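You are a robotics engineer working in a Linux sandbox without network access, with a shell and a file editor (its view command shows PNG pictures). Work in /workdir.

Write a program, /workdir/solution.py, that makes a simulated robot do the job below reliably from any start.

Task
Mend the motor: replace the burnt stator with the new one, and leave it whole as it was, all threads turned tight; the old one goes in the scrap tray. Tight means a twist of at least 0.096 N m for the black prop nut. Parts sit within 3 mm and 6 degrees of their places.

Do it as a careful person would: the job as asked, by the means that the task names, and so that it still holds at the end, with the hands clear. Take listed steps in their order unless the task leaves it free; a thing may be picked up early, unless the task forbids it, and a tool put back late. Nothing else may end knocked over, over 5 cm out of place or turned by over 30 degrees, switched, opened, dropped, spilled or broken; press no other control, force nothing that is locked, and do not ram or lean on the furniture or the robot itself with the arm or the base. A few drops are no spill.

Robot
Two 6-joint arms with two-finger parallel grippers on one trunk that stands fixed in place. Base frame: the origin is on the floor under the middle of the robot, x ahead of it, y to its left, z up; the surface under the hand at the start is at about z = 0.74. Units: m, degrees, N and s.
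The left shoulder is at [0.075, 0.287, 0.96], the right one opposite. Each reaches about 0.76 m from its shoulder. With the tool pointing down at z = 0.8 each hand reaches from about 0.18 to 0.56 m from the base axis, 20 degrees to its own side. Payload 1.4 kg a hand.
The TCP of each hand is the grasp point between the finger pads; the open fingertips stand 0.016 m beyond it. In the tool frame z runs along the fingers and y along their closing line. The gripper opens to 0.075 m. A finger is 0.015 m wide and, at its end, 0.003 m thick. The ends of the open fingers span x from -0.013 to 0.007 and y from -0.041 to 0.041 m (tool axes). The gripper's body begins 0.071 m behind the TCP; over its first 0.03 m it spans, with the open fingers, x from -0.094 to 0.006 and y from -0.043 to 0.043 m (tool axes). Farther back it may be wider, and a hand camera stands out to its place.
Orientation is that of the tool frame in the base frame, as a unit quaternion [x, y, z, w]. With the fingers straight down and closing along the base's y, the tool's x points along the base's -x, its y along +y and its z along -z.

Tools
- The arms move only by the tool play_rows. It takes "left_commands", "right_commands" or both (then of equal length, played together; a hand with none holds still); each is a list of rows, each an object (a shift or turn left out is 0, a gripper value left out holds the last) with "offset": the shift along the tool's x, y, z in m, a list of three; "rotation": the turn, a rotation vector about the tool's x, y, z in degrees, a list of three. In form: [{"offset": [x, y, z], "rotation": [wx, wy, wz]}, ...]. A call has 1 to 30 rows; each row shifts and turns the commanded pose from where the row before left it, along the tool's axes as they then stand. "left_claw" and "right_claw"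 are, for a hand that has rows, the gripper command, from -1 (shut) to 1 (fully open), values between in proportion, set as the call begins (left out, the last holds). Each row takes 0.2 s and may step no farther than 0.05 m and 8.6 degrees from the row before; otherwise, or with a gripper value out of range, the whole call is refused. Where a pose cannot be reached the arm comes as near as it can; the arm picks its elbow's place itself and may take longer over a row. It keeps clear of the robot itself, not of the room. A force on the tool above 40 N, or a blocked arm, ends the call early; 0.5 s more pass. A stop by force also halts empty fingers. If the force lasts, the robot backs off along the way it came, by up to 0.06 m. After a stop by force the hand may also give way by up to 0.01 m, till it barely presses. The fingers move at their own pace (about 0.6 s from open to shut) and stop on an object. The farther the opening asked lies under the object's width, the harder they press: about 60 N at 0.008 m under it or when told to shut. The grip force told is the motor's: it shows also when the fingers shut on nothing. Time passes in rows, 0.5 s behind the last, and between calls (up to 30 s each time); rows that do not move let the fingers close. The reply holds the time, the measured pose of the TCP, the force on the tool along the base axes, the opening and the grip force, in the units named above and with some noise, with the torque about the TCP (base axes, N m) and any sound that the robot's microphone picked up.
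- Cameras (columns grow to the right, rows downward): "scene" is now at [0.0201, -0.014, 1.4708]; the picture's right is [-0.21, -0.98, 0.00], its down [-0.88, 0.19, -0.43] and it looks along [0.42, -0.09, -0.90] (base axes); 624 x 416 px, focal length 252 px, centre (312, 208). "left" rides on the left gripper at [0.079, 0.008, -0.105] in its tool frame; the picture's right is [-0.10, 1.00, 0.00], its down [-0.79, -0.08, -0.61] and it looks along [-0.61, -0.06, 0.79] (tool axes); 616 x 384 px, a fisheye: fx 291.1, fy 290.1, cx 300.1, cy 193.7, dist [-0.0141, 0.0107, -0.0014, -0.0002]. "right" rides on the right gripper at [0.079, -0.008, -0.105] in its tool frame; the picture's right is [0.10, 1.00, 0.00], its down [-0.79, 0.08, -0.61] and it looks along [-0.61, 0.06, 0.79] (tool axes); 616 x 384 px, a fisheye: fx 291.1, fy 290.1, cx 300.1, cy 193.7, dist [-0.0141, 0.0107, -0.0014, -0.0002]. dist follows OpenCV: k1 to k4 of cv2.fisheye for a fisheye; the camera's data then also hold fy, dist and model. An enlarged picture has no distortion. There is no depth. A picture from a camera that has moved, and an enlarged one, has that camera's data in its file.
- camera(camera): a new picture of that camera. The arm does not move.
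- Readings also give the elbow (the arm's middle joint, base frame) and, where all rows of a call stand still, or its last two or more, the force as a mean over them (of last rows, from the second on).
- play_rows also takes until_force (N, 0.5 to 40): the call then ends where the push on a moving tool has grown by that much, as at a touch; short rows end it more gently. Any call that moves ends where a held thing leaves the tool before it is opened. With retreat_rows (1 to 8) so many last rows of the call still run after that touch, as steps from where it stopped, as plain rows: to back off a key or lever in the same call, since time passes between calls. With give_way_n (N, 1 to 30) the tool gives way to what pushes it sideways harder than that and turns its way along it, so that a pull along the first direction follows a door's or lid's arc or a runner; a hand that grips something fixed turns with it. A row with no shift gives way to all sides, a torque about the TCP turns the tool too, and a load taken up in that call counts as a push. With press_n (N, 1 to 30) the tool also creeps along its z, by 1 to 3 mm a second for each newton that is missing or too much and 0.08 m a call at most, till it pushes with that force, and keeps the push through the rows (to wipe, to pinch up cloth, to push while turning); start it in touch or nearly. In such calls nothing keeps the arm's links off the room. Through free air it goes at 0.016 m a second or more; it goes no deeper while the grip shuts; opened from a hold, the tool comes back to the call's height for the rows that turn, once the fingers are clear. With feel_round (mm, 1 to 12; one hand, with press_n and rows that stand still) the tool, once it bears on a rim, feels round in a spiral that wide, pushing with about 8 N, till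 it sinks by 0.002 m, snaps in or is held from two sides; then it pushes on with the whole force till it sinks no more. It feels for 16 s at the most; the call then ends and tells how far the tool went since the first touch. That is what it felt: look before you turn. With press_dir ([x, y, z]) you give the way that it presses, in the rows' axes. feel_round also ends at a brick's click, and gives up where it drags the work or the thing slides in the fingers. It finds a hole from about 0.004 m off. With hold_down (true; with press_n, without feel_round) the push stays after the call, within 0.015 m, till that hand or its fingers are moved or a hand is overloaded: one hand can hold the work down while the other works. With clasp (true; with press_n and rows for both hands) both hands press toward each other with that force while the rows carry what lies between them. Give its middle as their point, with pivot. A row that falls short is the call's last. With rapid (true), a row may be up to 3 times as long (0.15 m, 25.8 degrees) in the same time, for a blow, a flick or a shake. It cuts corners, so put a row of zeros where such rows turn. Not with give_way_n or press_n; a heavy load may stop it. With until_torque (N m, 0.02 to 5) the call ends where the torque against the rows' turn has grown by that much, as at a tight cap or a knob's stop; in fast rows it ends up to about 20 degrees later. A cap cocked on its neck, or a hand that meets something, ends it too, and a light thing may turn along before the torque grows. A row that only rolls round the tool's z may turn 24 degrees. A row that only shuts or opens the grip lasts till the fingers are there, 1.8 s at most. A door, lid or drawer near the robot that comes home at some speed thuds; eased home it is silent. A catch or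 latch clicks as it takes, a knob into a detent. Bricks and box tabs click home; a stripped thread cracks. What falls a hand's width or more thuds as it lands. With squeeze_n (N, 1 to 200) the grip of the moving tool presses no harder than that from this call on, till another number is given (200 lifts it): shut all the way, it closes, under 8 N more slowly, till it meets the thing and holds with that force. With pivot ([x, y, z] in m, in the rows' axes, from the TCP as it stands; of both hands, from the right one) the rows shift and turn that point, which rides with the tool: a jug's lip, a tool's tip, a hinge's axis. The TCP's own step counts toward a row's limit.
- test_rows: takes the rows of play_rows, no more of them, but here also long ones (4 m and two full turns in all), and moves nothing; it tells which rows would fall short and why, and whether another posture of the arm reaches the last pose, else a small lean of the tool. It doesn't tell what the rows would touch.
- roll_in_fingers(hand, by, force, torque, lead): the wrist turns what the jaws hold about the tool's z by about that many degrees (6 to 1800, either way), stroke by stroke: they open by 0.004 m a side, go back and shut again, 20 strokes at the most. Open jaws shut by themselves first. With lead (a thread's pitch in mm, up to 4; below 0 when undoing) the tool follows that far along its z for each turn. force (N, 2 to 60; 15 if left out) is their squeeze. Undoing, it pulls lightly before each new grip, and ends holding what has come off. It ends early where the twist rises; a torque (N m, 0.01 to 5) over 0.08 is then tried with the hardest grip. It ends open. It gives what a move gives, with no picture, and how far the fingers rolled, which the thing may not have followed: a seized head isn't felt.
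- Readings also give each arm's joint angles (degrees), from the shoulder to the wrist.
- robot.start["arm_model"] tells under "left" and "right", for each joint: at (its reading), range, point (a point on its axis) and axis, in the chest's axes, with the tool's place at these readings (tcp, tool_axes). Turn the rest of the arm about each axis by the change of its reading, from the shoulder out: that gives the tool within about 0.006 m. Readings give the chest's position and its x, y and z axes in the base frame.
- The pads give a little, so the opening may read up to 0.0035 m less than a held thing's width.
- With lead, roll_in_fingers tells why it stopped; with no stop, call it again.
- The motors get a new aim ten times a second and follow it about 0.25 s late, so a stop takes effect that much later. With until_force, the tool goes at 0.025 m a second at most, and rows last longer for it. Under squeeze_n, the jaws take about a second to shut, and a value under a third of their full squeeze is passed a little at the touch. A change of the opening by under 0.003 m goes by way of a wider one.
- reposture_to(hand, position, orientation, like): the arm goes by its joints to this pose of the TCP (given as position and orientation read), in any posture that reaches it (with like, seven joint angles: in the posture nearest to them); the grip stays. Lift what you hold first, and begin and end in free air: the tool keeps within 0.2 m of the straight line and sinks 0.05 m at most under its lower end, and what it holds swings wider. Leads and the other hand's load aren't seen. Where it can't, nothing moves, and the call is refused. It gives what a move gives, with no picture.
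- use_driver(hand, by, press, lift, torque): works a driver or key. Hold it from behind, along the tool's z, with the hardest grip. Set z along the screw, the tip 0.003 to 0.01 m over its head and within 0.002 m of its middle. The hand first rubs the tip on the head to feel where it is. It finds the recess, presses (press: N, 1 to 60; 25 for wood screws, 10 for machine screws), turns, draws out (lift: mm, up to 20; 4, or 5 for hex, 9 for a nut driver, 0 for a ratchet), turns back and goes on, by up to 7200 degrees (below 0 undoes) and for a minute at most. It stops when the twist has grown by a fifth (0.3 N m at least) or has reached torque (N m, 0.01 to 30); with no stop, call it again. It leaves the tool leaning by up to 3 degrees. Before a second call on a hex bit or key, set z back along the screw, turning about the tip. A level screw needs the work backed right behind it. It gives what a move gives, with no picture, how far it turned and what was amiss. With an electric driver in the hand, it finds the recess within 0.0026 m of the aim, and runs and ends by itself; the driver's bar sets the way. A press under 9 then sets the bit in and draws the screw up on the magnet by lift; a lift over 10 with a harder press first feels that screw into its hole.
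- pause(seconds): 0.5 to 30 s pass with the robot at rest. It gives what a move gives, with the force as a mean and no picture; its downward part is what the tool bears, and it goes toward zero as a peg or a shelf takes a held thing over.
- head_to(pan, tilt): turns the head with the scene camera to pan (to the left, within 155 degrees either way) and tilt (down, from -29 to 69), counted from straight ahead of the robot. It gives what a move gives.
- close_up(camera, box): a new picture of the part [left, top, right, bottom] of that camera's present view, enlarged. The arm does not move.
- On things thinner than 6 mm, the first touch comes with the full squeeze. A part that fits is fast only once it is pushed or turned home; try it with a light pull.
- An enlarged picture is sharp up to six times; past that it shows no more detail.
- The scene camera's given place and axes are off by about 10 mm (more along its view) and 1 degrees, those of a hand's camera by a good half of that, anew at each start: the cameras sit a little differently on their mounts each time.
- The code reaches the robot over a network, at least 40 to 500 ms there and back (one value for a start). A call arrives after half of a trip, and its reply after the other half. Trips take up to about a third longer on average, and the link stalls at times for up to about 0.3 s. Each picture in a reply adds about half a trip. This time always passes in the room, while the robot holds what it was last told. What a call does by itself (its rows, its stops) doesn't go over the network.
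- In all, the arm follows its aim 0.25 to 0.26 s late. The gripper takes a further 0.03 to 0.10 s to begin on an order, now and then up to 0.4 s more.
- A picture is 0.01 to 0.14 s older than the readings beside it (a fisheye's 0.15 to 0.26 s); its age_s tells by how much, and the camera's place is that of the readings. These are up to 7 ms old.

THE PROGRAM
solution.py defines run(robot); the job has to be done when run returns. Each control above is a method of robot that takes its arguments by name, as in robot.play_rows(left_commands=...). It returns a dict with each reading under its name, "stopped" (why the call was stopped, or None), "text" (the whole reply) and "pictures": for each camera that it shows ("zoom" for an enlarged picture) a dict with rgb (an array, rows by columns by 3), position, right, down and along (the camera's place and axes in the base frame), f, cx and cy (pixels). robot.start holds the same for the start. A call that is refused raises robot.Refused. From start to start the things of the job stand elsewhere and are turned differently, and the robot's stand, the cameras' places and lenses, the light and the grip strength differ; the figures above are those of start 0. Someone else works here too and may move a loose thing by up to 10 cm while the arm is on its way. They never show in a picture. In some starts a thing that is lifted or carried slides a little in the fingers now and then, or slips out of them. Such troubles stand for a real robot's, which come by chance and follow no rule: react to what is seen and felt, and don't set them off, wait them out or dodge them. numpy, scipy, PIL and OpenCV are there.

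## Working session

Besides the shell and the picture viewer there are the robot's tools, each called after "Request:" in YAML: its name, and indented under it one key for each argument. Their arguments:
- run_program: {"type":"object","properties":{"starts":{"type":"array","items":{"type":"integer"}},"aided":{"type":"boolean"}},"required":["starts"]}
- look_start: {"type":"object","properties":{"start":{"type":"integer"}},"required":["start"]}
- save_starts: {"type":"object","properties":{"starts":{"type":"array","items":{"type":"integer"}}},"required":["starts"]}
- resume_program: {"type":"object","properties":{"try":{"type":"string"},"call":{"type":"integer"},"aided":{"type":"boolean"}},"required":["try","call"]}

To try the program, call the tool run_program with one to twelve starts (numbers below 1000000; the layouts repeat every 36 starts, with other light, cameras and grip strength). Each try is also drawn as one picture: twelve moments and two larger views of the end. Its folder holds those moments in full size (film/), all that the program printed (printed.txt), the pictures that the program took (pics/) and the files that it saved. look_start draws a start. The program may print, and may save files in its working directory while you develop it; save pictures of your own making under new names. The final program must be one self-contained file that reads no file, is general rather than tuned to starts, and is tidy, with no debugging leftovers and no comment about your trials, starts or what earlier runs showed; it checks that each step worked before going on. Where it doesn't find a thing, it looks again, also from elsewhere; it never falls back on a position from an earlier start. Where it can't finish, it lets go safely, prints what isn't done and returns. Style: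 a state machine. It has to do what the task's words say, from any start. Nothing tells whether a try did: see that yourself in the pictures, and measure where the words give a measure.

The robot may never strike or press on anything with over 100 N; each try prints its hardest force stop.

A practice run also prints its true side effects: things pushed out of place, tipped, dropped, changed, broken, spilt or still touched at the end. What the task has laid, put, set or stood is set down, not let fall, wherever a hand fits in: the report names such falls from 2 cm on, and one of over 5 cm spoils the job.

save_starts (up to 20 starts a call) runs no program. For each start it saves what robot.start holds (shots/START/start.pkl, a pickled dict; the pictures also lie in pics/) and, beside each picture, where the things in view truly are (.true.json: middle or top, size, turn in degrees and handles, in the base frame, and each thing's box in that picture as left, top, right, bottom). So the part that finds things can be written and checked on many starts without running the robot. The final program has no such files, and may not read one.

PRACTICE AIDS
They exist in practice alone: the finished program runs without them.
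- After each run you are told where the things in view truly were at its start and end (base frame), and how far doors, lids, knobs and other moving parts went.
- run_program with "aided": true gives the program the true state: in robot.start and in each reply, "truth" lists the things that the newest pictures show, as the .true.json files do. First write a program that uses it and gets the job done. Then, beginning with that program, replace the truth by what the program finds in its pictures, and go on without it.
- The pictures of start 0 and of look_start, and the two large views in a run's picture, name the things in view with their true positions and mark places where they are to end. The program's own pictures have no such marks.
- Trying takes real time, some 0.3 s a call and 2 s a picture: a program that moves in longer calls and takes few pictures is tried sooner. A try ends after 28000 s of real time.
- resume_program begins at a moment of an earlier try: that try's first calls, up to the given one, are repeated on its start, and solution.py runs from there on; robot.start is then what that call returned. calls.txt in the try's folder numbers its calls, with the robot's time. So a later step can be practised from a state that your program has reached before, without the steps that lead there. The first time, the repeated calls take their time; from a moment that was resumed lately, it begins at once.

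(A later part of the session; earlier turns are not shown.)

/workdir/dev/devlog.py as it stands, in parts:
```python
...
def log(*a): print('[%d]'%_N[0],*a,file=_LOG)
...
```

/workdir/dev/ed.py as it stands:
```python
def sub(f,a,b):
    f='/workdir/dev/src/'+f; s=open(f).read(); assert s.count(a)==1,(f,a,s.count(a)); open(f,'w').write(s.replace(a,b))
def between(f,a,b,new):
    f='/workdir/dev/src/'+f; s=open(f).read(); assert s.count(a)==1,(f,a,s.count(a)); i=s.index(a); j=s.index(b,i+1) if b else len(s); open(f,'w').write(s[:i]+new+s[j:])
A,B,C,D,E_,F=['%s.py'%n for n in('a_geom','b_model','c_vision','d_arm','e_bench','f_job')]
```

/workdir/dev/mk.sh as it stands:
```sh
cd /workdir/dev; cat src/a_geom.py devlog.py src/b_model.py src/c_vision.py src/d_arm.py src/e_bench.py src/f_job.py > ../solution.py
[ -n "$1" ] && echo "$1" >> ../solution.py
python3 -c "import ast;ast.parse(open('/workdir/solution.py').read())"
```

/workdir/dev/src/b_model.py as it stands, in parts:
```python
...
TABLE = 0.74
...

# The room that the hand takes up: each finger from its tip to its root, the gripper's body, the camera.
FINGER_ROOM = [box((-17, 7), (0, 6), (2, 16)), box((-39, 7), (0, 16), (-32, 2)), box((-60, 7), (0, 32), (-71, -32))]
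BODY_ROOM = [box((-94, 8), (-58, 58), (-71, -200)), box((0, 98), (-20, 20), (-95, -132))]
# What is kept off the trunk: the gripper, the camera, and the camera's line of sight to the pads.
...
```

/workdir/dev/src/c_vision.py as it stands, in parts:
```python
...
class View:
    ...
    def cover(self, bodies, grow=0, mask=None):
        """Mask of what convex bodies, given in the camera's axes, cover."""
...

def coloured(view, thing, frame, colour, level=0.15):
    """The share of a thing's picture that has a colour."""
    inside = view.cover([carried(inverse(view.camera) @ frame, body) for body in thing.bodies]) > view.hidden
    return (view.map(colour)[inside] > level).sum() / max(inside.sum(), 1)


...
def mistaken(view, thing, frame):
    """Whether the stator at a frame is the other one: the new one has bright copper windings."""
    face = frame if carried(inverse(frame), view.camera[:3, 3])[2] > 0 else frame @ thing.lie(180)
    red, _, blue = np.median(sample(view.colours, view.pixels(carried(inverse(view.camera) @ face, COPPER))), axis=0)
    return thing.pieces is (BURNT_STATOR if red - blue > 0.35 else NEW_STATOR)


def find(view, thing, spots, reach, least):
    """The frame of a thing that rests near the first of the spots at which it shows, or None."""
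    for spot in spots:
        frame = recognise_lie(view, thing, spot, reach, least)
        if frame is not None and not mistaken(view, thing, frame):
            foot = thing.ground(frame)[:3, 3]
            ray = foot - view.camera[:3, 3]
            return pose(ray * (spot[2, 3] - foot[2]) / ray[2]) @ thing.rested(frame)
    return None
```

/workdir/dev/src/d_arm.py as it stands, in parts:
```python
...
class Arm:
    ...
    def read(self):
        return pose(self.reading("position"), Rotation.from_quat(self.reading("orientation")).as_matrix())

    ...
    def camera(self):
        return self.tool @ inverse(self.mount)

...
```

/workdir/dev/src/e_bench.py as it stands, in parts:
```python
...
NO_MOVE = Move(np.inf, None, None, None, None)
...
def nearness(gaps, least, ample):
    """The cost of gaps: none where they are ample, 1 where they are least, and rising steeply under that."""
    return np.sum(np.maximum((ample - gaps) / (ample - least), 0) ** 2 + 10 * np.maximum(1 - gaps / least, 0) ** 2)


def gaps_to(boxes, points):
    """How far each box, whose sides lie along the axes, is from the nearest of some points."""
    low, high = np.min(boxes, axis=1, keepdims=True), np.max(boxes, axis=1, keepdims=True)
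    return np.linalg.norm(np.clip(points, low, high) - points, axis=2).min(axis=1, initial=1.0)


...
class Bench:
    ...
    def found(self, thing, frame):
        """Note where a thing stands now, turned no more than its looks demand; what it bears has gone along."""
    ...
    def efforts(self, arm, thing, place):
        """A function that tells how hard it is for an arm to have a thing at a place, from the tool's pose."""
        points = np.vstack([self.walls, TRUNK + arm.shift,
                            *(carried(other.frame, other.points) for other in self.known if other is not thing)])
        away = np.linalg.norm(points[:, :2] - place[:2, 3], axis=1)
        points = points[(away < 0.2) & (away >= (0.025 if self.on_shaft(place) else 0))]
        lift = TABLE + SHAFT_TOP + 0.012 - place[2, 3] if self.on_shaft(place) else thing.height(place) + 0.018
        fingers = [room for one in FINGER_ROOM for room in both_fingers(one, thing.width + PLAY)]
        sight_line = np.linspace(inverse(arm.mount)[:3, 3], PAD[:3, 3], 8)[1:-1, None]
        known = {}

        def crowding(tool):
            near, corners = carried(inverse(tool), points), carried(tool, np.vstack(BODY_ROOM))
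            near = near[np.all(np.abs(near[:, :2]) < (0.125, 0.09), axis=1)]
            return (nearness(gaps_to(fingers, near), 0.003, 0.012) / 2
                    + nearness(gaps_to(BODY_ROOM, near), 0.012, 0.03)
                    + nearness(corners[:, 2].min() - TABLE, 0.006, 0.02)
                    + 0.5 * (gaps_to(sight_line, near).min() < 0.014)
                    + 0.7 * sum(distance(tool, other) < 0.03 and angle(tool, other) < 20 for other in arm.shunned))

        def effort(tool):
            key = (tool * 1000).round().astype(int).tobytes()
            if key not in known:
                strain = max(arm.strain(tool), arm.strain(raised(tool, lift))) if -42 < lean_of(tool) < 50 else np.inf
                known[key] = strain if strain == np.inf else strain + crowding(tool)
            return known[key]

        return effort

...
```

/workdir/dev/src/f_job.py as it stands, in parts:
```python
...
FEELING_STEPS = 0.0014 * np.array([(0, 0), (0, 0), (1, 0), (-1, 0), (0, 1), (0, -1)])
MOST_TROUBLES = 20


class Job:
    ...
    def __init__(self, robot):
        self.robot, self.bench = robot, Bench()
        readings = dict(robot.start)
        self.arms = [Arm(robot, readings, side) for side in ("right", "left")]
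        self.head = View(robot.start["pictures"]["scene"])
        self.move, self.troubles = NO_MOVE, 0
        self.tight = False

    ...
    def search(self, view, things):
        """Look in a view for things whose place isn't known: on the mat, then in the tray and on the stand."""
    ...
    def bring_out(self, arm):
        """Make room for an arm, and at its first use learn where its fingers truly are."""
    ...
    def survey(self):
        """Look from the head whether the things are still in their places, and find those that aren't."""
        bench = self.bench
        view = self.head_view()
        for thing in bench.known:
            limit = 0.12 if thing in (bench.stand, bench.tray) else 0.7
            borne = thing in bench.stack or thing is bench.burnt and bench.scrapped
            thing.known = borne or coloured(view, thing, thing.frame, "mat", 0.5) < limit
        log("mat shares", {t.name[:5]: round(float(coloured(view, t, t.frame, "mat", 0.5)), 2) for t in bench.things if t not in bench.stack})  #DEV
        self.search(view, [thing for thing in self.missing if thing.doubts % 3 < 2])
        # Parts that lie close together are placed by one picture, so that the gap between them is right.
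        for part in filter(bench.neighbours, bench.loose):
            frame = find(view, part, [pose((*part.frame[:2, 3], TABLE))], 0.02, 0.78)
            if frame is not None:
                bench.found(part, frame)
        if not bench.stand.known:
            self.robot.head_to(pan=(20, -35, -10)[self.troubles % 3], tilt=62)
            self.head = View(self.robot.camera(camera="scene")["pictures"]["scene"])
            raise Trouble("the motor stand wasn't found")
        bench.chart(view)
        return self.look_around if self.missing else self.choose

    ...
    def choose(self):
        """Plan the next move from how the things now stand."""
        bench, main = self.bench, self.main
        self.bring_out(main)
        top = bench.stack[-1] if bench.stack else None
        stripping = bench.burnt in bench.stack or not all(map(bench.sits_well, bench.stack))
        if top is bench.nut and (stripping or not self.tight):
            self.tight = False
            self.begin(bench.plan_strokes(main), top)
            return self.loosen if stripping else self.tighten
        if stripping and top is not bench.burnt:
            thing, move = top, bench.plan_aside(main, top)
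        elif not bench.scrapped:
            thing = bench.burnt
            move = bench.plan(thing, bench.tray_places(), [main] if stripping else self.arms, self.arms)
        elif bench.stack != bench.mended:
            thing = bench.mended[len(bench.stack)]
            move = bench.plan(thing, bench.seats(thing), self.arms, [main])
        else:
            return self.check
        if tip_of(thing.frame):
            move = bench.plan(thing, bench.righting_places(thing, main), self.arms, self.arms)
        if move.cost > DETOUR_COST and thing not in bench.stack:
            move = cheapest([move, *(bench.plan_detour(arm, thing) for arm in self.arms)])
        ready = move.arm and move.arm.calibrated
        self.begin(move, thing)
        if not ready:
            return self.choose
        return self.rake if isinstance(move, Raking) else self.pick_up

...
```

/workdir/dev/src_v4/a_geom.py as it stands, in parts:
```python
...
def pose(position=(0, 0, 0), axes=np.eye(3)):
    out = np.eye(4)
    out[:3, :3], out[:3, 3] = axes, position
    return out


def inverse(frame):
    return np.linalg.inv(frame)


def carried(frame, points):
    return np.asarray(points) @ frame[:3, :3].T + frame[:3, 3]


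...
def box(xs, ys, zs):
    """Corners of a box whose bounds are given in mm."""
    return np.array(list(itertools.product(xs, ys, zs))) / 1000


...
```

View /tmp/m.png

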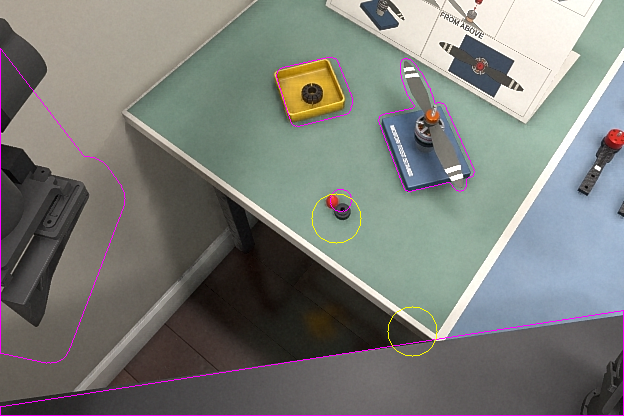

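```bash
cd /workdir/dev; cat > s6.py <<'E'
import re,glob,collections,numpy as np
D=collections.defaultdict(list)
for f in glob.glob('/workdir/runs/03[2-8]_*/log.txt'):
    L=open(f).read().split('\n')
    by=collections.defaultdict(list)
    for l in L:
        m=re.match(r'\[(\d+)\] recognise (.*?) q(\S+) c(\S+) ',l)
        if m: by[int(m.group(1)),m.group(2)].append((float(m.group(3)),float(m.group(4))))
    for (n,nm),v in by.items():
        q,c=max(v)
        if q>0.62: D[nm].append((c,q,f.split('/')[-2],n))
for nm,v in D.items():
    v.sort(); print(nm,len(v),np.percentile([x[0] for x in v],[1,5,50]).round(2),v[:5])
E
./py s6.py
```

```text
motor stand 25 [0.7  0.71 0.75] [(0.7, 0.82, '034_start30', 3), (0.71, 0.8, '032_start39', 3), (0.71, 0.86, '034_start32', 3), (0.71, 0.89, '034_start29', 3), (0.72, 0.9, '032_start26', 3)]
scrap tray 53 [0.96 0.98 0.99] [(0.95, 1.0, '032_start40', 327), (0.97, 1.0, '032_start27', 280), (0.97, 1.0, '032_start40', 3), (0.98, 0.85, '038_start105', 319), (0.98, 1.0, '032_start20', 3)]
new stator 207 [0.01 0.23 0.38] [(0.0, 0.67, '032_start26', 298), (0.0, 0.69, '032_start26', 284), (0.0, 0.79, '038_start97', 3), (0.12, 0.87, '038_start84', 323), (0.14, 0.97, '038_start84', 330)]
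spinner 254 [0.85 0.94 0.99] [(0.82, 1.0, '034_start29', 27), (0.85, 1.0, '034_start31', 28), (0.85, 1.0, '034_start32', 31), (0.85, 1.0, '034_start34', 29), (0.86, 1.0, '038_start78', 617)]
prop nut 858 [0.73 0.97 0.99] [(0.27, 0.98, '032_start42', 164), (0.27, 1.0, '032_start40', 170), (0.29, 1.0, '034_start35', 154), (0.46, 0.98, '038_start78', 167), (0.53, 0.91, '038_start78', 663)]
collar 231 [0.84 0.9  0.96] [(0.78, 0.94, '038_start26', 463), (0.82, 1.0, '034_start35', 175), (0.83, 1.0, '032_start27', 190), (0.85, 0.98, '038_start97', 434), (0.85, 0.99, '032_start26', 184)]
propeller 332 [0.89 0.94 0.97] [(0.81, 0.96, '032_start27', 219), (0.88, 0.92, '038_start97', 208), (0.89, 0.89, '038_start97', 413), (0.89, 0.93, '038_start97', 205), (0.89, 0.94, '038_start97', 400)]
bell 271 [0.47 0.49 0.64] [(0.46, 0.79, '034_start29', 364), (0.46, 0.95, '038_start84', 259), (0.47, 0.86, '038_start74', 425), (0.47, 0.89, '038_start26', 379), (0.48, 0.79, '038_start97', 366)]
burnt stator 214 [0.69 0.82 1.  ] [(0.67, 0.78, '038_start35', 298), (0.68, 0.71, '038_start35', 282), (0.68, 0.71, '038_start35', 296), (0.77, 0.73, '032_start20', 683), (0.79, 0.78, '038_start35', 302)]
```

```bash
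cd /workdir/dev; cat src/d_arm.py; grep -v "recognise" ../runs/048_start78/log.txt | grep -B8 -A2 "forearm" | cut -c1-260 | head -40
```

```text
# ---------------------------------------------------------------- the arms

class Trouble(Exception):
    """A step did not work."""


JOINT_RANGE = np.array([(-148, 173), (-88, 118), (2, 175), (-88, 88), (2, 178), (-118, 118)])
REST_PLACES = {"left": (0.20, 0.24, 1.02), "right": (0.22, -0.40, 1.02)}
TRAVEL_HEIGHT = TABLE + 0.155
FULL_SQUEEZE = 200
# With less length than this to spare, the elbow is nearly straight and the tool strays from its readings.
AMPLE_SPARE = 0.025


def swung(tool, rotation):
    """A tool pose turned about its pads."""
    pads = (tool @ PAD)[:3, 3]
    return pose(pads, rotation) @ pose(-pads) @ tool


def trunk_gap(aim):
    """How far the hand keeps in front of the trunk."""
    x, _, z = carried(aim, HAND).T
    return x[(TRUNK_SPAN[0] < z) & (z < TRUNK_SPAN[1])].min(initial=1.0) - TRUNK_FRONT


def between(start, end, step, degrees):
    """Tool poses from start to end, a row apart, that keep the pads on a straight line."""
    first, last = (np.r_[(tool @ PAD)[:3, 3], Rotation.from_matrix(tool[:3, :3] @ DOWN).as_euler("ZYX")]
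                   for tool in (start, end))
    way = last - first
    count = int(max(np.linalg.norm(way[:3]) / step, np.degrees(np.abs(way[3:]).sum()) / degrees)) + 1
    return [pose(at[:3], Rotation.from_euler("ZYX", at[3:]).as_matrix() @ DOWN) @ inverse(PAD)
            for at in np.linspace(first, last, count + 1)[1:]]


class Arm:
    """One arm with its gripper and camera.

    read and aim are the tool's pose as the motors tell it and as it is commanded; tool is its true
    pose, as far as the camera has shown it. hold is the tool's pose in the frame of the held thing.
    shunned holds the poses at which something went wrong.
    """

    def __init__(self, robot, readings, side):
        self.robot, self.readings, self.side = robot, readings, side
        self.sign = 1 if side == "right" else -1
        self.shoulder = pose((0.06, -0.3 * self.sign, 0.96))
        self.lens = robot.start["pictures"][side]
        self.mount = inverse(camera_pose(self.lens)) @ self.read
        self.shift, self.twist = np.zeros(3), np.eye(3)
        self.aim = self.read
        self.held = self.hold = self.green = None
        self.shunned = []
        self.calibrated = self.resting = self.shut = self.snapped = False

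    def reading(self, name):
        return self.readings[f"{self.side}_{name}"]

    @property
    def read(self):
        return pose(self.reading("position"), Rotation.from_quat(self.reading("orientation")).as_matrix())

    @property
    def tool(self):
        return pose(self.read[:3, 3] + self.shift, self.twist @ self.read[:3, :3])

    @property
    def camera(self):
        return self.tool @ inverse(self.mount)

    @property
    def load(self):
        """The frame of the held thing."""
        return self.tool @ inverse(self.hold)

    @property
    def tips(self):
        """The height of the fingertips."""
        return carried(self.tool, np.vstack(both_fingers(FINGER, self.width)))[:, 2].min()

    @property
    def width(self):
        return self.reading("gripper_width")

    @property
    def push(self):
        return self.reading("mean force")[2]

    @property
    def torque(self):
        return self.reading("wrist_torque")[2]

    def as_read(self, tool):
        return pose(tool[:3, 3] - self.shift, self.twist.T @ tool[:3, :3])

    def learn(self, tool):
        """Take note of where the tool truly is now."""
        self.shift, self.twist = tool[:3, 3] - self.read[:3, 3], tool[:3, :3] @ self.read[:3, :3].T

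    # ---- reach

    def bearing(self, frame):
        """The direction in which a frame lies from the shoulder."""
        x, y = (frame - self.shoulder)[:2, 3]
        return np.degrees(np.arctan2(y, x))

    def posture(self, aim):
        """The wrist's roll at a pose, the degrees left to the nearest joint limit, and the length to spare."""
        wrist = carried(aim, (-0.044, 0, -0.1663)) - self.shoulder[:3, 3]
        swing = np.degrees(np.arctan2(wrist[1], wrist[0]))
        local = rot("z", -swing) @ aim[:3, :3] @ DOWN
        pitch = np.arctan2(local[0, 2], local[2, 2])
        sway, roll = -np.arcsin(local[1, 2]), np.arctan2(local[1, 0], local[1, 1])
        out, up = np.hypot(*wrist[:2]) + 0.074 * np.sin(pitch) - 0.02, wrist[2] + 0.074 * np.cos(pitch)
        upper, fore, span = 0.264, 0.25224, np.hypot(out, up)
        bend = np.arccos(np.clip((span ** 2 - upper ** 2 - fore ** 2) / (2 * upper * fore), -1, 1))
        lift = np.arctan2(out, up) - np.arctan2(fore * np.sin(bend), upper + fore * np.cos(bend))
        lift, elbow, pitch, sway, roll = np.degrees([lift, bend + 0.2402, pitch, sway, roll])
        angles = np.array([self.sign * swing, lift, elbow, pitch - lift - elbow + 180, 90 - self.sign * sway, roll])
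        return roll, np.minimum(angles - JOINT_RANGE[:, 0], JOINT_RANGE[:, 1] - angles).min(), upper + fore - span

    def strain(self, tool):
        """How awkward a pose is for the arm: 0 at ease, about 1 near its limits, infinite beyond them."""
        aim = self.as_read(tool)
        roll, margin, spare = self.posture(aim)
        if margin < 3 or spare < 0.008 or abs(roll) > 108 or trunk_gap(aim) < 0.003:
            return np.inf
        return max(1 - margin / 15, 0) ** 2 + 3 * max(1 - spare / 0.04, 0) ** 2 + 0.3 * (roll / 100) ** 2

    def within_reach(self, aim, least=0.002):
        """The aim, kept off the trunk, and drawn in or with the fingers swung outward till the arm reaches it."""
        inward = unit((self.shoulder - aim)[:3, 3] * (1, 1, 0))
        for way, (draw, swing) in itertools.product(np.arange(0, 0.15, 0.002), ((1, 0), (0, 6), (1, 6))):
            eased = pose(way * draw * inward) @ swung(aim, turn(way * swing * np.cross(UP, inward)))
            eased[0, 3] -= min(trunk_gap(eased), 0)
            _, margin, spare = self.posture(eased)
            if margin > 1 and spare > least:
                return eased
        return aim

    # ---- moves

    def play(self, waypoints, opening=None, **options):
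        """Move the commanded pose through waypoints that are a row apart, and check how it went."""
        aim, rows = self.aim, []
        for waypoint in waypoints:
            change = inverse(aim) @ waypoint
            offset, spin = change[:3, 3].round(4), np.degrees(turn_vector(change[:3, :3])).round(1)
            if np.abs(offset).max() < 0.00015 and np.abs(spin).max() < 0.15:
                offset = spin = np.zeros(3)
            aim = nudged(aim, np.r_[offset, np.radians(spin)])
            rows.append({"offset": offset.tolist(), "rotation": spin.tolist()})
        options[f"{self.side}_commands"] = rows
        if opening is not None:
            options[f"{self.side}_claw"] = float(np.clip(2 * opening / OPENING - 1, -1, 1))
        reply = self.robot.play_rows(**options)
        self.aim, self.shut = aim, self.shut if opening is None else opening == 0
        self.readings.update({f"{self.side}_mean force": reply[f"{self.side}_contact_force"], **reply})
        self.resting = False
        self.snapped |= "snap" in reply["text"]
        log_call(self, "play", options, reply)  #DEV
        stopped = reply["stopped"] or ("the pose is out of reach" if "out of reach" in reply["text"] else "")
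        if stopped:
            self.stay()
        if self.held and self.width < 0.7 * self.held.width:
            lost, self.held = self.held, None
            lost.frame, lost.fallen = levelled(self.load), True
            raise Trouble(f"the {lost.name} is no longer in the fingers")
        if stopped:
            raise Trouble(f"the {self.side} arm stopped: {stopped}")

    def stay(self):
        """Command the very pose that the tool has, since a stop leaves the commanded one in doubt."""
        self.aim = self.read
        try:
            self.readings.update(self.robot.reposture_to(hand=self.side, position=self.reading("position"),
                                                         orientation=self.reading("orientation"),
                                                         like=self.reading("joint angles")))
        except self.robot.Refused as refusal:
            print(f"the {self.side} arm goes on from where it stopped: {refusal}")

    def drive(self, aims=(), step=0.03, rest=3, wait=0, **options):
        """Wait for some rows, move the commanded pose through aims, and rest for some rows."""
        step_turn = 20 if options.get("rapid") else 8.2
        way = [self.aim] * (1 + wait)
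        for aim in aims:
            *passed, last = between(way[-1], aim, step, step_turn)
            for waypoint in [*map(self.within_reach, passed), last]:
                way += between(way[-1], waypoint, 0.045, step_turn + 0.1)
        way += way[-1:] * rest
        for first in range(1, len(way), 30):
            self.play(way[first:first + 30], **options)
        if len(way) > 4 + wait + rest and min(self.posture(end)[2] for end in (way[0], way[-1])) < 1.4 * AMPLE_SPARE:
            self.play(way[-1:] * 3)

    def rise(self, height, **options):
        self.drive([self.within_reach(raised(self.aim, height))], **options)

    def way_up(self, aim):
        """Aims that lead from a pose up to the height at which the hand clears the work."""
        climb = max(TRAVEL_HEIGHT - self.shift[2] - (aim @ PAD)[2, 3], 0)
        top = raised(aim, climb)
        if climb > 0.04:
            top[0, 3] = max(top[0, 3], TRUNK_FRONT + 0.075)
        return [self.within_reach(stage, AMPLE_SPARE) for stage in (aim, raised(aim, min(climb, 0.04)), top)]

    def travel(self, tool, **options):
        self.drive(self.way_up(self.aim)[1:] + self.way_up(self.as_read(tool))[::-1], **options)

    def withdraw(self):
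        """Bring the hand back beside the trunk, clear of the work and of the head's view."""
        if not self.resting:
            self.drive(self.way_up(self.aim)[1:] + [pose(REST_PLACES[self.side], tool_axes(-20))])
            self.resting = True

    def settle(self, tool, aside=0.001, height=0.001):
        """Bring the tool to a pose near by, adding to the command what the joints' friction holds back."""
        aim = self.as_read(tool)
        if distance(aim, self.read) < 0.003 and abs((aim - self.read)[2, 3]) < 0.007:
            aim = pose((self.aim - self.read)[:3, 3]) @ aim
        for count in range(7):
            error = ((tool - self.tool) @ PAD)[:3, 3]
            level = abs(error[2]) < height
            if level and np.hypot(*error[:2]) < aside and (count or angle(tool, self.tool) < 1.5):
                return
            if count:
                aim = pose(error * (0.6, 0.6, 0 if level else 0.9)) @ aim
            self.drive([aim], step=0.008, rest=2)
            if np.linalg.norm((self.aim - self.read)[:3, 3]) > 0.01:
                self.drive([self.read])
                raise Trouble(f"something is in the way of the {self.side} hand")

    def probe(self, way, force, step=0.0015, lead=0.0, over=None, free=None):
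        """Creep up by way, or down if it is negative; True if that force held the hand back and it eased off.

        The first lead of the way is gone in one move. With over, the tool is kept above that pose.
        free is the push that is read without any touch.
        """
        sign, start = np.sign(way), self.read[2, 3]
        free = self.push if free is None else free
        stride = max(lead, step)
        while sign * (self.read[2, 3] - start) < abs(way):
            height = self.read[2, 3]
            aside = np.zeros(2) if over is None else 0.4 * ((over - self.tool) @ PAD)[:2, 3]
            self.drive([pose((*aside, sign * stride)) @ self.aim], step=0.004, rest=2)
            lag = (self.read - self.aim)[2, 3]
            stuck = sign * (self.read[2, 3] - height) < stride - 0.3 * step
            if sign * (free - self.push) > (force if stuck else force + 3) or abs(lag) > 0.015:
                self.drive([raised(self.aim, lag)], rest=2)
                return True
            stride = step
        return False

    def shut_on(self, thing, squeeze=FULL_SQUEEZE):
        self.drive(rest=2, opening=0, squeeze_n=squeeze)
        if abs(self.width - thing.width) > 0.0018:
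            raise Trouble(f"the fingers shut to {self.width * 1000:.1f} mm, which is not the {thing.name}'s width")

    def take(self, thing):
        """Note that the shut fingers now carry the thing."""
        self.held, self.hold, thing.known = thing, inverse(thing.frame) @ self.tool, False

    def let_go(self):
        if self.held:
            self.held.frame, self.held.known = self.held.rested(self.load), True
            self.held = None
        self.drive(rest=1, opening=self.width + PLAY)

    # ---- the hand's camera

    def look(self, point, radius, with_load=False):
        """An enlarged view of what lies within radius of a point, with the hand and its load hidden."""
        ray = carried(inverse(self.camera), point)
        half = int(np.clip(self.lens["f"] * np.arctan2(radius, np.linalg.norm(ray)), 90, 190))
        middle = unit(ray[:2]) * np.arctan2(np.hypot(*ray[:2]), ray[2]) * self.lens["f"]
        size = np.array(self.lens["rgb"].shape[1::-1])
        middle = np.clip(middle + (self.lens["cx"], self.lens["cy"]), half, size - half).round()
        part = [int(edge) for edge in np.r_[middle - half, middle + half]]
        view = View(self.robot.close_up(camera=self.side, box=part)["pictures"]["zoom"], self.green)
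        view.camera = self.camera
        halves = (np.vstack([FINGER[1:6], FINGER[5] * (1, 0, 1)]), np.vstack([FINGER[[0, 1, 5, 6]], FINGER_ROOT]))
        view.hide(self.tool, [PALM, *(body for half in halves for body in both_fingers(half, self.width))])
        if self.held and not with_load:
            view.hide(self.load, self.held.bodies, 6)
        return view

    def find_fingers(self):
        """Learn how the camera sits on the hand from how the open fingers show in it; True if they did."""
        view = self.look(carried(self.tool, (0, 0, -0.003)), 0.062)

        def drawing(frame):
            for sign, corners in zip((1, -1), both_fingers(FINGER, self.width)):
                sides = np.tile(np.diff(corners, axis=0), (12, 1))
                points = np.tile(corners[:-1], (12, 1)) + np.repeat(np.linspace(0.1, 0.9, 12), 6)[:, None] * sides
                pixels = view.pixels(carried(frame, points))
                along = unit(view.pixels(carried(frame, points + 0.01 * sign * sides)) - pixels)
                yield "dark", points, pixels, along[:, ::-1] * (1, -1)

        guesses = [pose((0, 0, depth)) @ self.mount for depth in np.linspace(-0.028, 0.028, 15)]
        reach = 0.18 * view.f
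        frame, share = max((fit(view, guess, drawing, MOUNTED, (10, 5, 3, 2), shift)
                            for guess in guesses for _, shift in best_shifts(view, drawing(guess), reach, 2)),
                           key=lambda result: result[1])
        log("fingers", self.side, round(share, 2), (frame - self.mount)[:3, 3] * 1000); fit(view, frame, drawing, [1e-6] * 7, (2,)); show(view, "fingers")  #DEV
        if share > 0.8:
            self.mount = frame
        return share > 0.8
 .598 r 19 {'right_claw': 0.032} t 953.0 p [ 220.4 -153.6  812.2] lag [-2.  -0.8  1.3] [-0.3 -0.1  0.8] F [0.01, -0.25, 0.55] Tz 0.03 w 38.9 0.1 
[600]       TRUTH long propeller [0.475, -0.212] [0.81, 0.833] yaw -83.0 tilt 3
[600]       TRUTH orange collar [0.475, -0.212] [0.826, 0.836] yaw -173.0 tilt 3
 .600 r 8  t 956.9 p [ 237.  -145.4  772. ] lag [-1.6 -2.  -0.2] [-0.3 -0.1  0.9] F [-0.85, -0.43, 0.7] Tz 0.02 w 38.9 0.1 
[601]       TRUTH stator [0.476, -0.212] [0.786, 0.802] yaw -113.0 tilt 0
[601]       TRUTH motor bell [0.476, -0.212] [0.793, 0.817] yaw -173.0 tilt 3
[601]       TRUTH long propeller [0.475, -0.212] [0.792, 0.853] yaw -83.0 tilt 13
[601]       TRUTH orange collar [0.475, -0.212] [0.827, 0.838] yaw -173.0 tilt 7
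 .601 r 9  t 959.4 p [ 237.7 -145.4  759.5] lag [-0.9 -2.1 13.8] [-0.4  0.3  0.8] F [-3.66, -0.54, 6.09] Tz -0.01 w 38.9 0.0 the right forearm leant on something, up to 40 N | hardest press of base, trunk or arm so far: 40 N | stops so far: 1 | stopped in row 
[602]       TRUTH long propeller [0.476, -0.212] [0.794, 0.851] yaw -83.0 tilt 12
[602]       TRUTH orange collar [0.475, -0.212] [0.827, 0.838] yaw -173.0 tilt 6
[602] TROUBLE the right arm stopped: stopped in row 9 (right hand): the arm was blocked (forearm on something outside); the commanded pose is now the measured one
[602] STATE recover prop nut cpu 13
[602] STATE survey prop nut cpu 13
[603]       TRUTH motor bell [0.476, -0.212] [0.794, 0.816] yaw -173.0 tilt 0
[603]       TRUTH long propeller [0.476, -0.212] [0.816, 0.826] yaw -83.0 tilt 0
[603]       TRUTH orange collar [0.476, -0.212] [0.826, 0.835] yaw -173.0 tilt 0
 .603 r 19  t 964.7 p [ 229.2 -408.9 1006.8] lag [-0.1 -0.6 -1.2] [-0.1  0.3 -0.7] F [-0.03, -0.29, -0.5] Tz 0.0 w 38.9 0.1 the right forearm leant on something, up to 16 N | hardest press of base, trunk or arm so far: 40 N | stops so far: 1
[604] mat shares {'motor': 0.02, 'scrap': 0.07, 'spinn': 0.58, 'burnt': 0.0, 'prop ': 0.6}
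[604] STATE choose prop nut cpu 14
--
[607]       TRUTH orange collar [0.475, -0.212] [0.826, 0.836] yaw -173.0 tilt 3
 .607 r 7  t 981.8 p [ 248.9 -134.9  769.7] lag [-1.4 -2.7  0. ] [-0.4  0.   0.7] F [-0.85, -0.39, 0.73] Tz 0.01 w 38.9 0.0 hardest press of base, trunk or arm so far: 40 N | stops so far: 1
[608]       TRUTH long propeller [0.476, -0.212] [0.812, 0.83] yaw -83.0 tilt 2
[608]       TRUTH orange collar [0.476, -0.212] [0.826, 0.836] yaw -173.0 tilt 2
 .608 r 3  t 983.0 p [ 250.4 -132.9  770.1] lag [-0.9 -2.3  0.5] [-0.3 -0.1  0.7] F [-0.9, -0.37, 1.02] Tz 0.04 w 38.9 0.1 hardest press of base, trunk or arm so far: 40 N | stops so far: 1
[609]       TRUTH motor bell [0.476, -0.212] [0.793, 0.817] yaw -174.0 tilt 2
[609]       TRUTH long propeller [0.476, -0.212] [0.789, 0.856] yaw -85.0 tilt 15
[609]       TRUTH orange collar [0.476, -0.212] [0.828, 0.839] yaw -174.0 tilt 7
 .609 r 9  t 985.4 p [ 250.6 -132.6  752.1] lag [-0.6 -2.   9.7] [-0.3  0.1  0.7] F [-3.76, -1.51, 7.98] Tz 0.04 w 38.9 0.1 the right forearm leant on something, up to 39 N | hardest press of base, trunk or arm so far: 40 N | stops so far: 1
[610]       TRUTH long propeller [0.476, -0.212] [0.791, 0.854] yaw -86.0 tilt 13
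[610]       TRUTH orange collar [0.476, -0.212] [0.828, 0.839] yaw -175.0 tilt 6
 .610 r 3  t 986.7 p [ 252.3 -131.5  756.1] lag [ 1.  -0.9  4.1] [-0.1 -0.5  0.8] F [-2.23, -0.04, 4.2] Tz 0.01 w 38.9 0.0 the right forearm leant on something, up to 39 N | hardest press of base, trunk or arm so far: 40 N | stops so far: 1
[610] floor 18.3
[610] TROUBLE the fingers met something on their way down beside the prop nut
[610] STATE recover prop nut cpu 24
[610] STATE survey prop nut cpu 24
[611]       TRUTH motor test stand [0.476, -0.212] [0.74, 0.856] yaw -173.0 tilt 0
[611]       TRUTH motor bell [0.476, -0.212] [0.794, 0.816] yaw -174.0 tilt 0
[611]       TRUTH long propeller [0.476, -0.212] [0.816, 0.826] yaw -83.0 tilt 0
```

```bash
cd /workdir/dev; cp -r src src_v5; cat > e2.py <<'E'
from ed import *
sub(B,'''# The room that the hand takes up: each finger from its tip to its root, the gripper's body, the camera.''',
'''# The room that the hand takes up: each finger from its tip to its root; the gripper's body, the camera, the wrist.''')
sub(B,'''BODY_ROOM = [box((-94, 8), (-58, 58), (-71, -200)), box((0, 98), (-20, 20), (-95, -132))]''',
'''BODY_ROOM = [box((-94, 8), (-58, 58), (-71, -200)), box((0, 98), (-20, 20), (-95, -132)),
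             box((-84, -4), (-58, 58), (-200, -280))]''')
sub(E_,"points = points[(away < 0.2) & (away","points = points[(away < 0.3) & (away")
sub(E_,'''            return (nearness(gaps_to(fingers, near), 0.003, 0.012) / 2
                    + nearness(gaps_to(BODY_ROOM, near), 0.012, 0.03)
''','''            gaps = gaps_to(BODY_ROOM, near)
            return (nearness(gaps_to(fingers, near), 0.003, 0.012) / 2
                    + (nearness(gaps, 0.012, 0.03) if gaps.all() else np.inf)
''')
between(F,"        self.search(view, [thing for thing in self.missing if thing.doubts % 3 < 2])","        if not bench.stand.known:",
'''        # A stray part may have pushed others, and close gaps come out right only where one picture places all.
        for part in bench.loose if self.missing else filter(bench.neighbours, bench.loose):
            frame = find(view, part, [pose((*part.frame[:2, 3], TABLE))], 0.02, 0.78)
            if frame is not None:
                bench.found(part, frame)
        self.search(view, [thing for thing in self.missing if thing.doubts % 3 < 2])
''')
sub(C,'''def coloured(view, thing, frame, colour, level=0.15):
    """The share of a thing's picture that has a colour."""
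    inside = view.cover([carried(inverse(view.camera) @ frame, body) for body in thing.bodies]) > view.hidden
''','''def silhouette(view, thing, frame):
    return view.cover([carried(inverse(view.camera) @ frame, body) for body in thing.bodies]) > 0


def coloured(view, thing, frame, colour, level=0.15):
    """The share of a thing's picture that has a colour."""
    inside = silhouette(view, thing, frame) > view.hidden
''')
sub(C,'''        if frame is not None and not mistaken(view, thing, frame):
            foot''','''        shows = frame is not None and view.hidden[silhouette(view, thing, frame)].mean() < 0.5
        if shows and not mistaken(view, thing, frame):
            foot''')
E
./py e2.py; cat ed.py; sed -n '/def survey/,/def look_around/p' src/f_job.py; cat p2.py | head -50
```

```text
def sub(f,a,b):
    f='/workdir/dev/src/'+f; s=open(f).read(); assert s.count(a)==1,(f,a,s.count(a)); open(f,'w').write(s.replace(a,b))
def between(f,a,b,new):
    f='/workdir/dev/src/'+f; s=open(f).read(); assert s.count(a)==1,(f,a,s.count(a)); i=s.index(a); j=s.index(b,i+1) if b else len(s); open(f,'w').write(s[:i]+new+s[j:])
A,B,C,D,E_,F=['%s.py'%n for n in('a_geom','b_model','c_vision','d_arm','e_bench','f_job')]
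    def survey(self):
        """Look from the head whether the things are still in their places, and find those that aren't."""
        bench = self.bench
        view = self.head_view()
        for thing in bench.known:
            limit = 0.12 if thing in (bench.stand, bench.tray) else 0.7
            borne = thing in bench.stack or thing is bench.burnt and bench.scrapped
            thing.known = borne or coloured(view, thing, thing.frame, "mat", 0.5) < limit
        log("mat shares", {t.name[:5]: round(float(coloured(view, t, t.frame, "mat", 0.5)), 2) for t in bench.things if t not in bench.stack})  #DEV
        # A stray part may have pushed others, and close gaps come out right only where one picture places all.
        for part in bench.loose if self.missing else filter(bench.neighbours, bench.loose):
            frame = find(view, part, [pose((*part.frame[:2, 3], TABLE))], 0.02, 0.78)
            if frame is not None:
                bench.found(part, frame)
        self.search(view, [thing for thing in self.missing if thing.doubts % 3 < 2])
        if not bench.stand.known:
            self.robot.head_to(pan=(20, -35, -10)[self.troubles % 3], tilt=62)
            self.head = View(self.robot.camera(camera="scene")["pictures"]["scene"])
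            raise Trouble("the motor stand wasn't found")
        bench.chart(view)
        return self.look_around if self.missing else self.choose

    def look_around(self):
from h import *
import time
from multiprocessing import Pool
cv2.setNumThreads(1)
CH={int(f.split('start')[1].split('/')[0])%36:f for f in sorted(glob.glob('/workdir/runs/*/dbg/003_chart.pkl'))}
FLIP=os.environ.get('FLIP')
class R:
    Refused=KeyError
def one(k):
    r=R(); r.start=pickle.load(open('/workdir/shots/%d/start.pkl'%k,'rb')); job=Job(r); b=job.bench
    r.start['pictures']['scene']=pickle.load(open(CH[k],'rb'))[0]
    job.search(View(r.start['pictures']['scene']),job.missing); miss=[t.name for t in job.missing]
    j=json.load(open(glob.glob('/workdir/shots/%d/pics/*scene.true.json'%k)[0])); T={t['name']:t for t in (j if isinstance(j,list) else j['things'])}
    for f in glob.glob('/workdir/shots/%d/pics/*t.true.json'%k):
        j=json.load(open(f))
        for t in (j if isinstance(j,list) else j['things']): T.setdefault(t['name'],t)
    for th,n in ((b.stand,'motor test stand'),(b.tray,'scrap tray'),(b.new,'stator')):
        t=T.get(n,dict(centre=[.369,.311],yaw=0)); th.known or b.found(th,pose((*t['centre'][:2],TABLE),rot('z',t['yaw'])))
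    def chart():
        v=View(r.start['pictures']['scene']); b.chart(v); return v
    v=chart(); im=np.ascontiguousarray(r.start['pictures']['scene']['rgb']).copy()
    for q in v.pixels(carried(inverse(v.camera),b.walls[b.walls[:,2]<TABLE+.02])): cv2.circle(im,tuple(q.round().astype(int)),1,(255,0,0),-1)
    job.bring_out=lambda arm:None
    for a in job.arms: a.calibrated=True; a.aim=pose(REST_PLACES[a.side],tool_axes(-20))
    bad=[]
    def go(arm,tool,tag):
        aims=arm.way_up(arm.aim)[1:]+(arm.way_up(tool)[::-1] if tool is not None else [pose(REST_PLACES[arm.side],tool_axes(-20))])
        def play(ws,**k):
            for w in ws:
                _,m,s=arm.posture(w); st=np.linalg.norm((w-arm.aim)[:3,3]); an=angle(w,arm.aim); arm.aim=w
                if m<0 or s<0 or st>.049 or an>8.45: bad.append('%s:m%.0f,s%.0f,st%.0f,%.1f'%(tag,m,1000*s,1000*st,an))
        arm.play=play; arm.drive(aims)
    o=[]; t0=time.time()
    for _ in range(22):
        try: st=job.choose().__name__
        except Trouble as e: o.append(str(e)); break
        if st=='check': break
        m=job.move
        def note(m): o.append('%s%s%.1f/%d'%(m.thing.name[:2] if m.thing is not b.nut else 'nu',m.arm.side[0].upper(),m.cost,round(-Rotation.from_matrix(m.hold[:3,:3]@DOWN).as_euler('ZYX',True)[1])))
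        sp=min(m.arm.posture(f@m.hold)[2] for f in (m.thing.frame,m.goal))
        if m.cost>1.6 or sp<.025: note(m); o[-1]+='s%d'%(1000*sp) if sp<.03 else ''
        go(m.arm,m.thing.frame@m.hold,m.thing.name[:2])
        if st=='rake': o.append('PULL')
        if st=='tighten': job.tight=True; continue
        if st=='loosen':
            b.stack.pop(); m.arm.held=b.nut; m.arm.hold=m.hold; b.nut.known=False; job.set_aside(); m=job.move; m.arm.held=None
            if m.cost>1.2: note(m)
        elif m.thing in b.stack: b.stack.pop()
        go(m.arm,m.goal@m.hold,m.thing.name[:2]); go(m.arm,None,'w')
        m.thing.frame=m.goal; m.thing.known=True
```

```bash
cd /workdir/dev; cat > e2.py <<'E'
from ed import *
sub(F,"MOST_TROUBLES = 20\n","MOST_MOVES, MOST_TROUBLES = 70, 20\n")
sub(F,"        self.move, self.troubles = NO_MOVE, 0\n","        self.move, self.moves, self.troubles = NO_MOVE, 0, 0\n")
sub(F,'''        bench, main = self.bench, self.main
        self.bring_out(main)
''','''        bench, main = self.bench, self.main
        self.moves = getattr(self, "moves", 0)  #DEV
        self.moves += 1
        if self.moves > MOST_MOVES:
            return self.give_up
        self.bring_out(main)
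''')
E
./py e2.py; sh mk.sh "RESUME=('038_start78',590);DEV_TROUBLES=10"; time ./py p2.py 2>&1 | cut -c1-200
```

```text
0 11s nuR1.2/0 beR1.6/5 buR3.7/5 
1 11s buR4.4/10 neL3.6/20 
2 10s neL4.7/15 
3 10s buR4.0/20 
4 10s buR3.3/0 
5 7s  
6 14s buR4.6/5 buR2.4/35 neR1.4/25s24 
7 8s  
8 11s buR4.1/5 
9 8s  
10 8s neR5.1/-30 ['new stator']
11 7s  
12 9s neL6.6/0s26 PULL neL4.3/35 
13 8s  
14 8s buR2.2/25s20 
15 10s buR4.5/0 buL1.8/30s27 
16 7s  
18 12s buR2.9/10 neR2.9/0 
19 12s buR3.6/15 
20 6s  
21 10s buR4.6/10 
22 9s buR4.4/15 buL1.7/30s28 
23 7s neR1.8/25 
24 6s  
25 9s neL22.9/-30s26 ['new stator']
26 9s buR2.3/25s18 
27 7s  
28 10s buR4.1/5 neR1.4/25s24 
29 8s nuL1.2/0 beL1.6/15 neL2.3/-20 
30 7s  
31 9s buR3.4/5 
32 8s nuR1.7/20 buR3.5/10 nuR1.7/20 
33 17s buR10.1/5 buL5.7/46s14 neR20.7/0s10 PULL neR6.5/0 PULL neR4.6/35 
34 10s buR4.2/0 
35 7s  
real	3m59.516s
user	6m53.180s
sys	0m1.860s
```

Request:
resume_program:
  try: "038_start78"
  call: 590
  aided: true

```text
start 78: the program ran to its end; ended at 1375 s after 219 calls; force stops 0; side effects: mr spinner on the floor; mr nut is still touched; picture: runs/049_start78/film.png
truly, at the start (base frame, m): motor test stand middle [0.475, -0.212, 0.798], turned -173.0 degrees; stator middle [0.519, 0.037, 0.748], turned -133.0 degrees; motor bell middle [0.475, -0.212, 0.805], turned -173.0 degrees; long propeller middle [0.475, -0.212, 0.821], turned -83.0 degrees; orange collar middle [0.475, -0.212, 0.83], turned -173.0 degrees; black prop nut middle [0.475, -0.212, 0.841], turned -173.0 degrees; red spinner middle [0.475, -0.212, 0.858], turned -173.0 degrees; burnt stator middle [0.475, -0.212, 0.794], turned -173.0 degrees; scrap top [0.608, -0.047, 0.744], turned -170.0 degrees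; red motor arm middle [0.41, -0.47, 0.76], turned -45.0 degrees; silver motor arm middle [0.367, -0.514, 0.76], turned -45.0 degrees; silver motor arm middle [0.323, -0.557, 0.76], turned -45.0 degrees; red motor arm middle [0.279, -0.601, 0.76], turned -45.0 degrees
truly, at the end (base frame, m): motor test stand middle [0.475, -0.212, 0.798], turned -173.0 degrees; stator middle [0.475, -0.212, 0.794], turned -113.0 degrees; motor bell middle [0.476, -0.212, 0.805], turned -173.0 degrees; long propeller middle [0.476, -0.212, 0.821], turned -83.0 degrees; orange collar middle [0.476, -0.212, 0.83], turned -173.0 degrees; black prop nut middle [0.475, -0.212, 0.845], turned -55.0 degrees; burnt stator middle [0.601, -0.051, 0.752], turned -139.0 degrees; scrap top [0.608, -0.047, 0.744], turned -170.0 degrees; scrap tray middle [0.608, -0.047, 0.752], turned -170.0 degrees; motor leaflet middle [0.72, -0.312, 0.873], turned -137.0 degrees; red motor arm middle [0.41, -0.47, 0.76], turned -45.0 degrees; silver motor arm middle [0.367, -0.514, 0.76], turned -45.0 degrees; blue flight controller middle [0.509, -0.577, 0.744], turned -135.0 degrees; silver motor arm middle [0.323, -0.557, 0.76], turned -45.0 degrees; green canopy middle [0.46, -0.641, 0.75], turned -135.0 degrees
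pick_up: the prop nut doesn't lie the way it seemed to
pick_up: the fingers shut to 0.0 mm, which is not the prop nut's width
look_around: the spinner wasn't found
look_around: the spinner wasn't found
look_around: the spinner wasn't found
look_around: the spinner wasn't found
look_around: the spinner wasn't found
look_around: the spinner wasn't found
put_on: the nut slid past the start of its thread, and may be upside down
```

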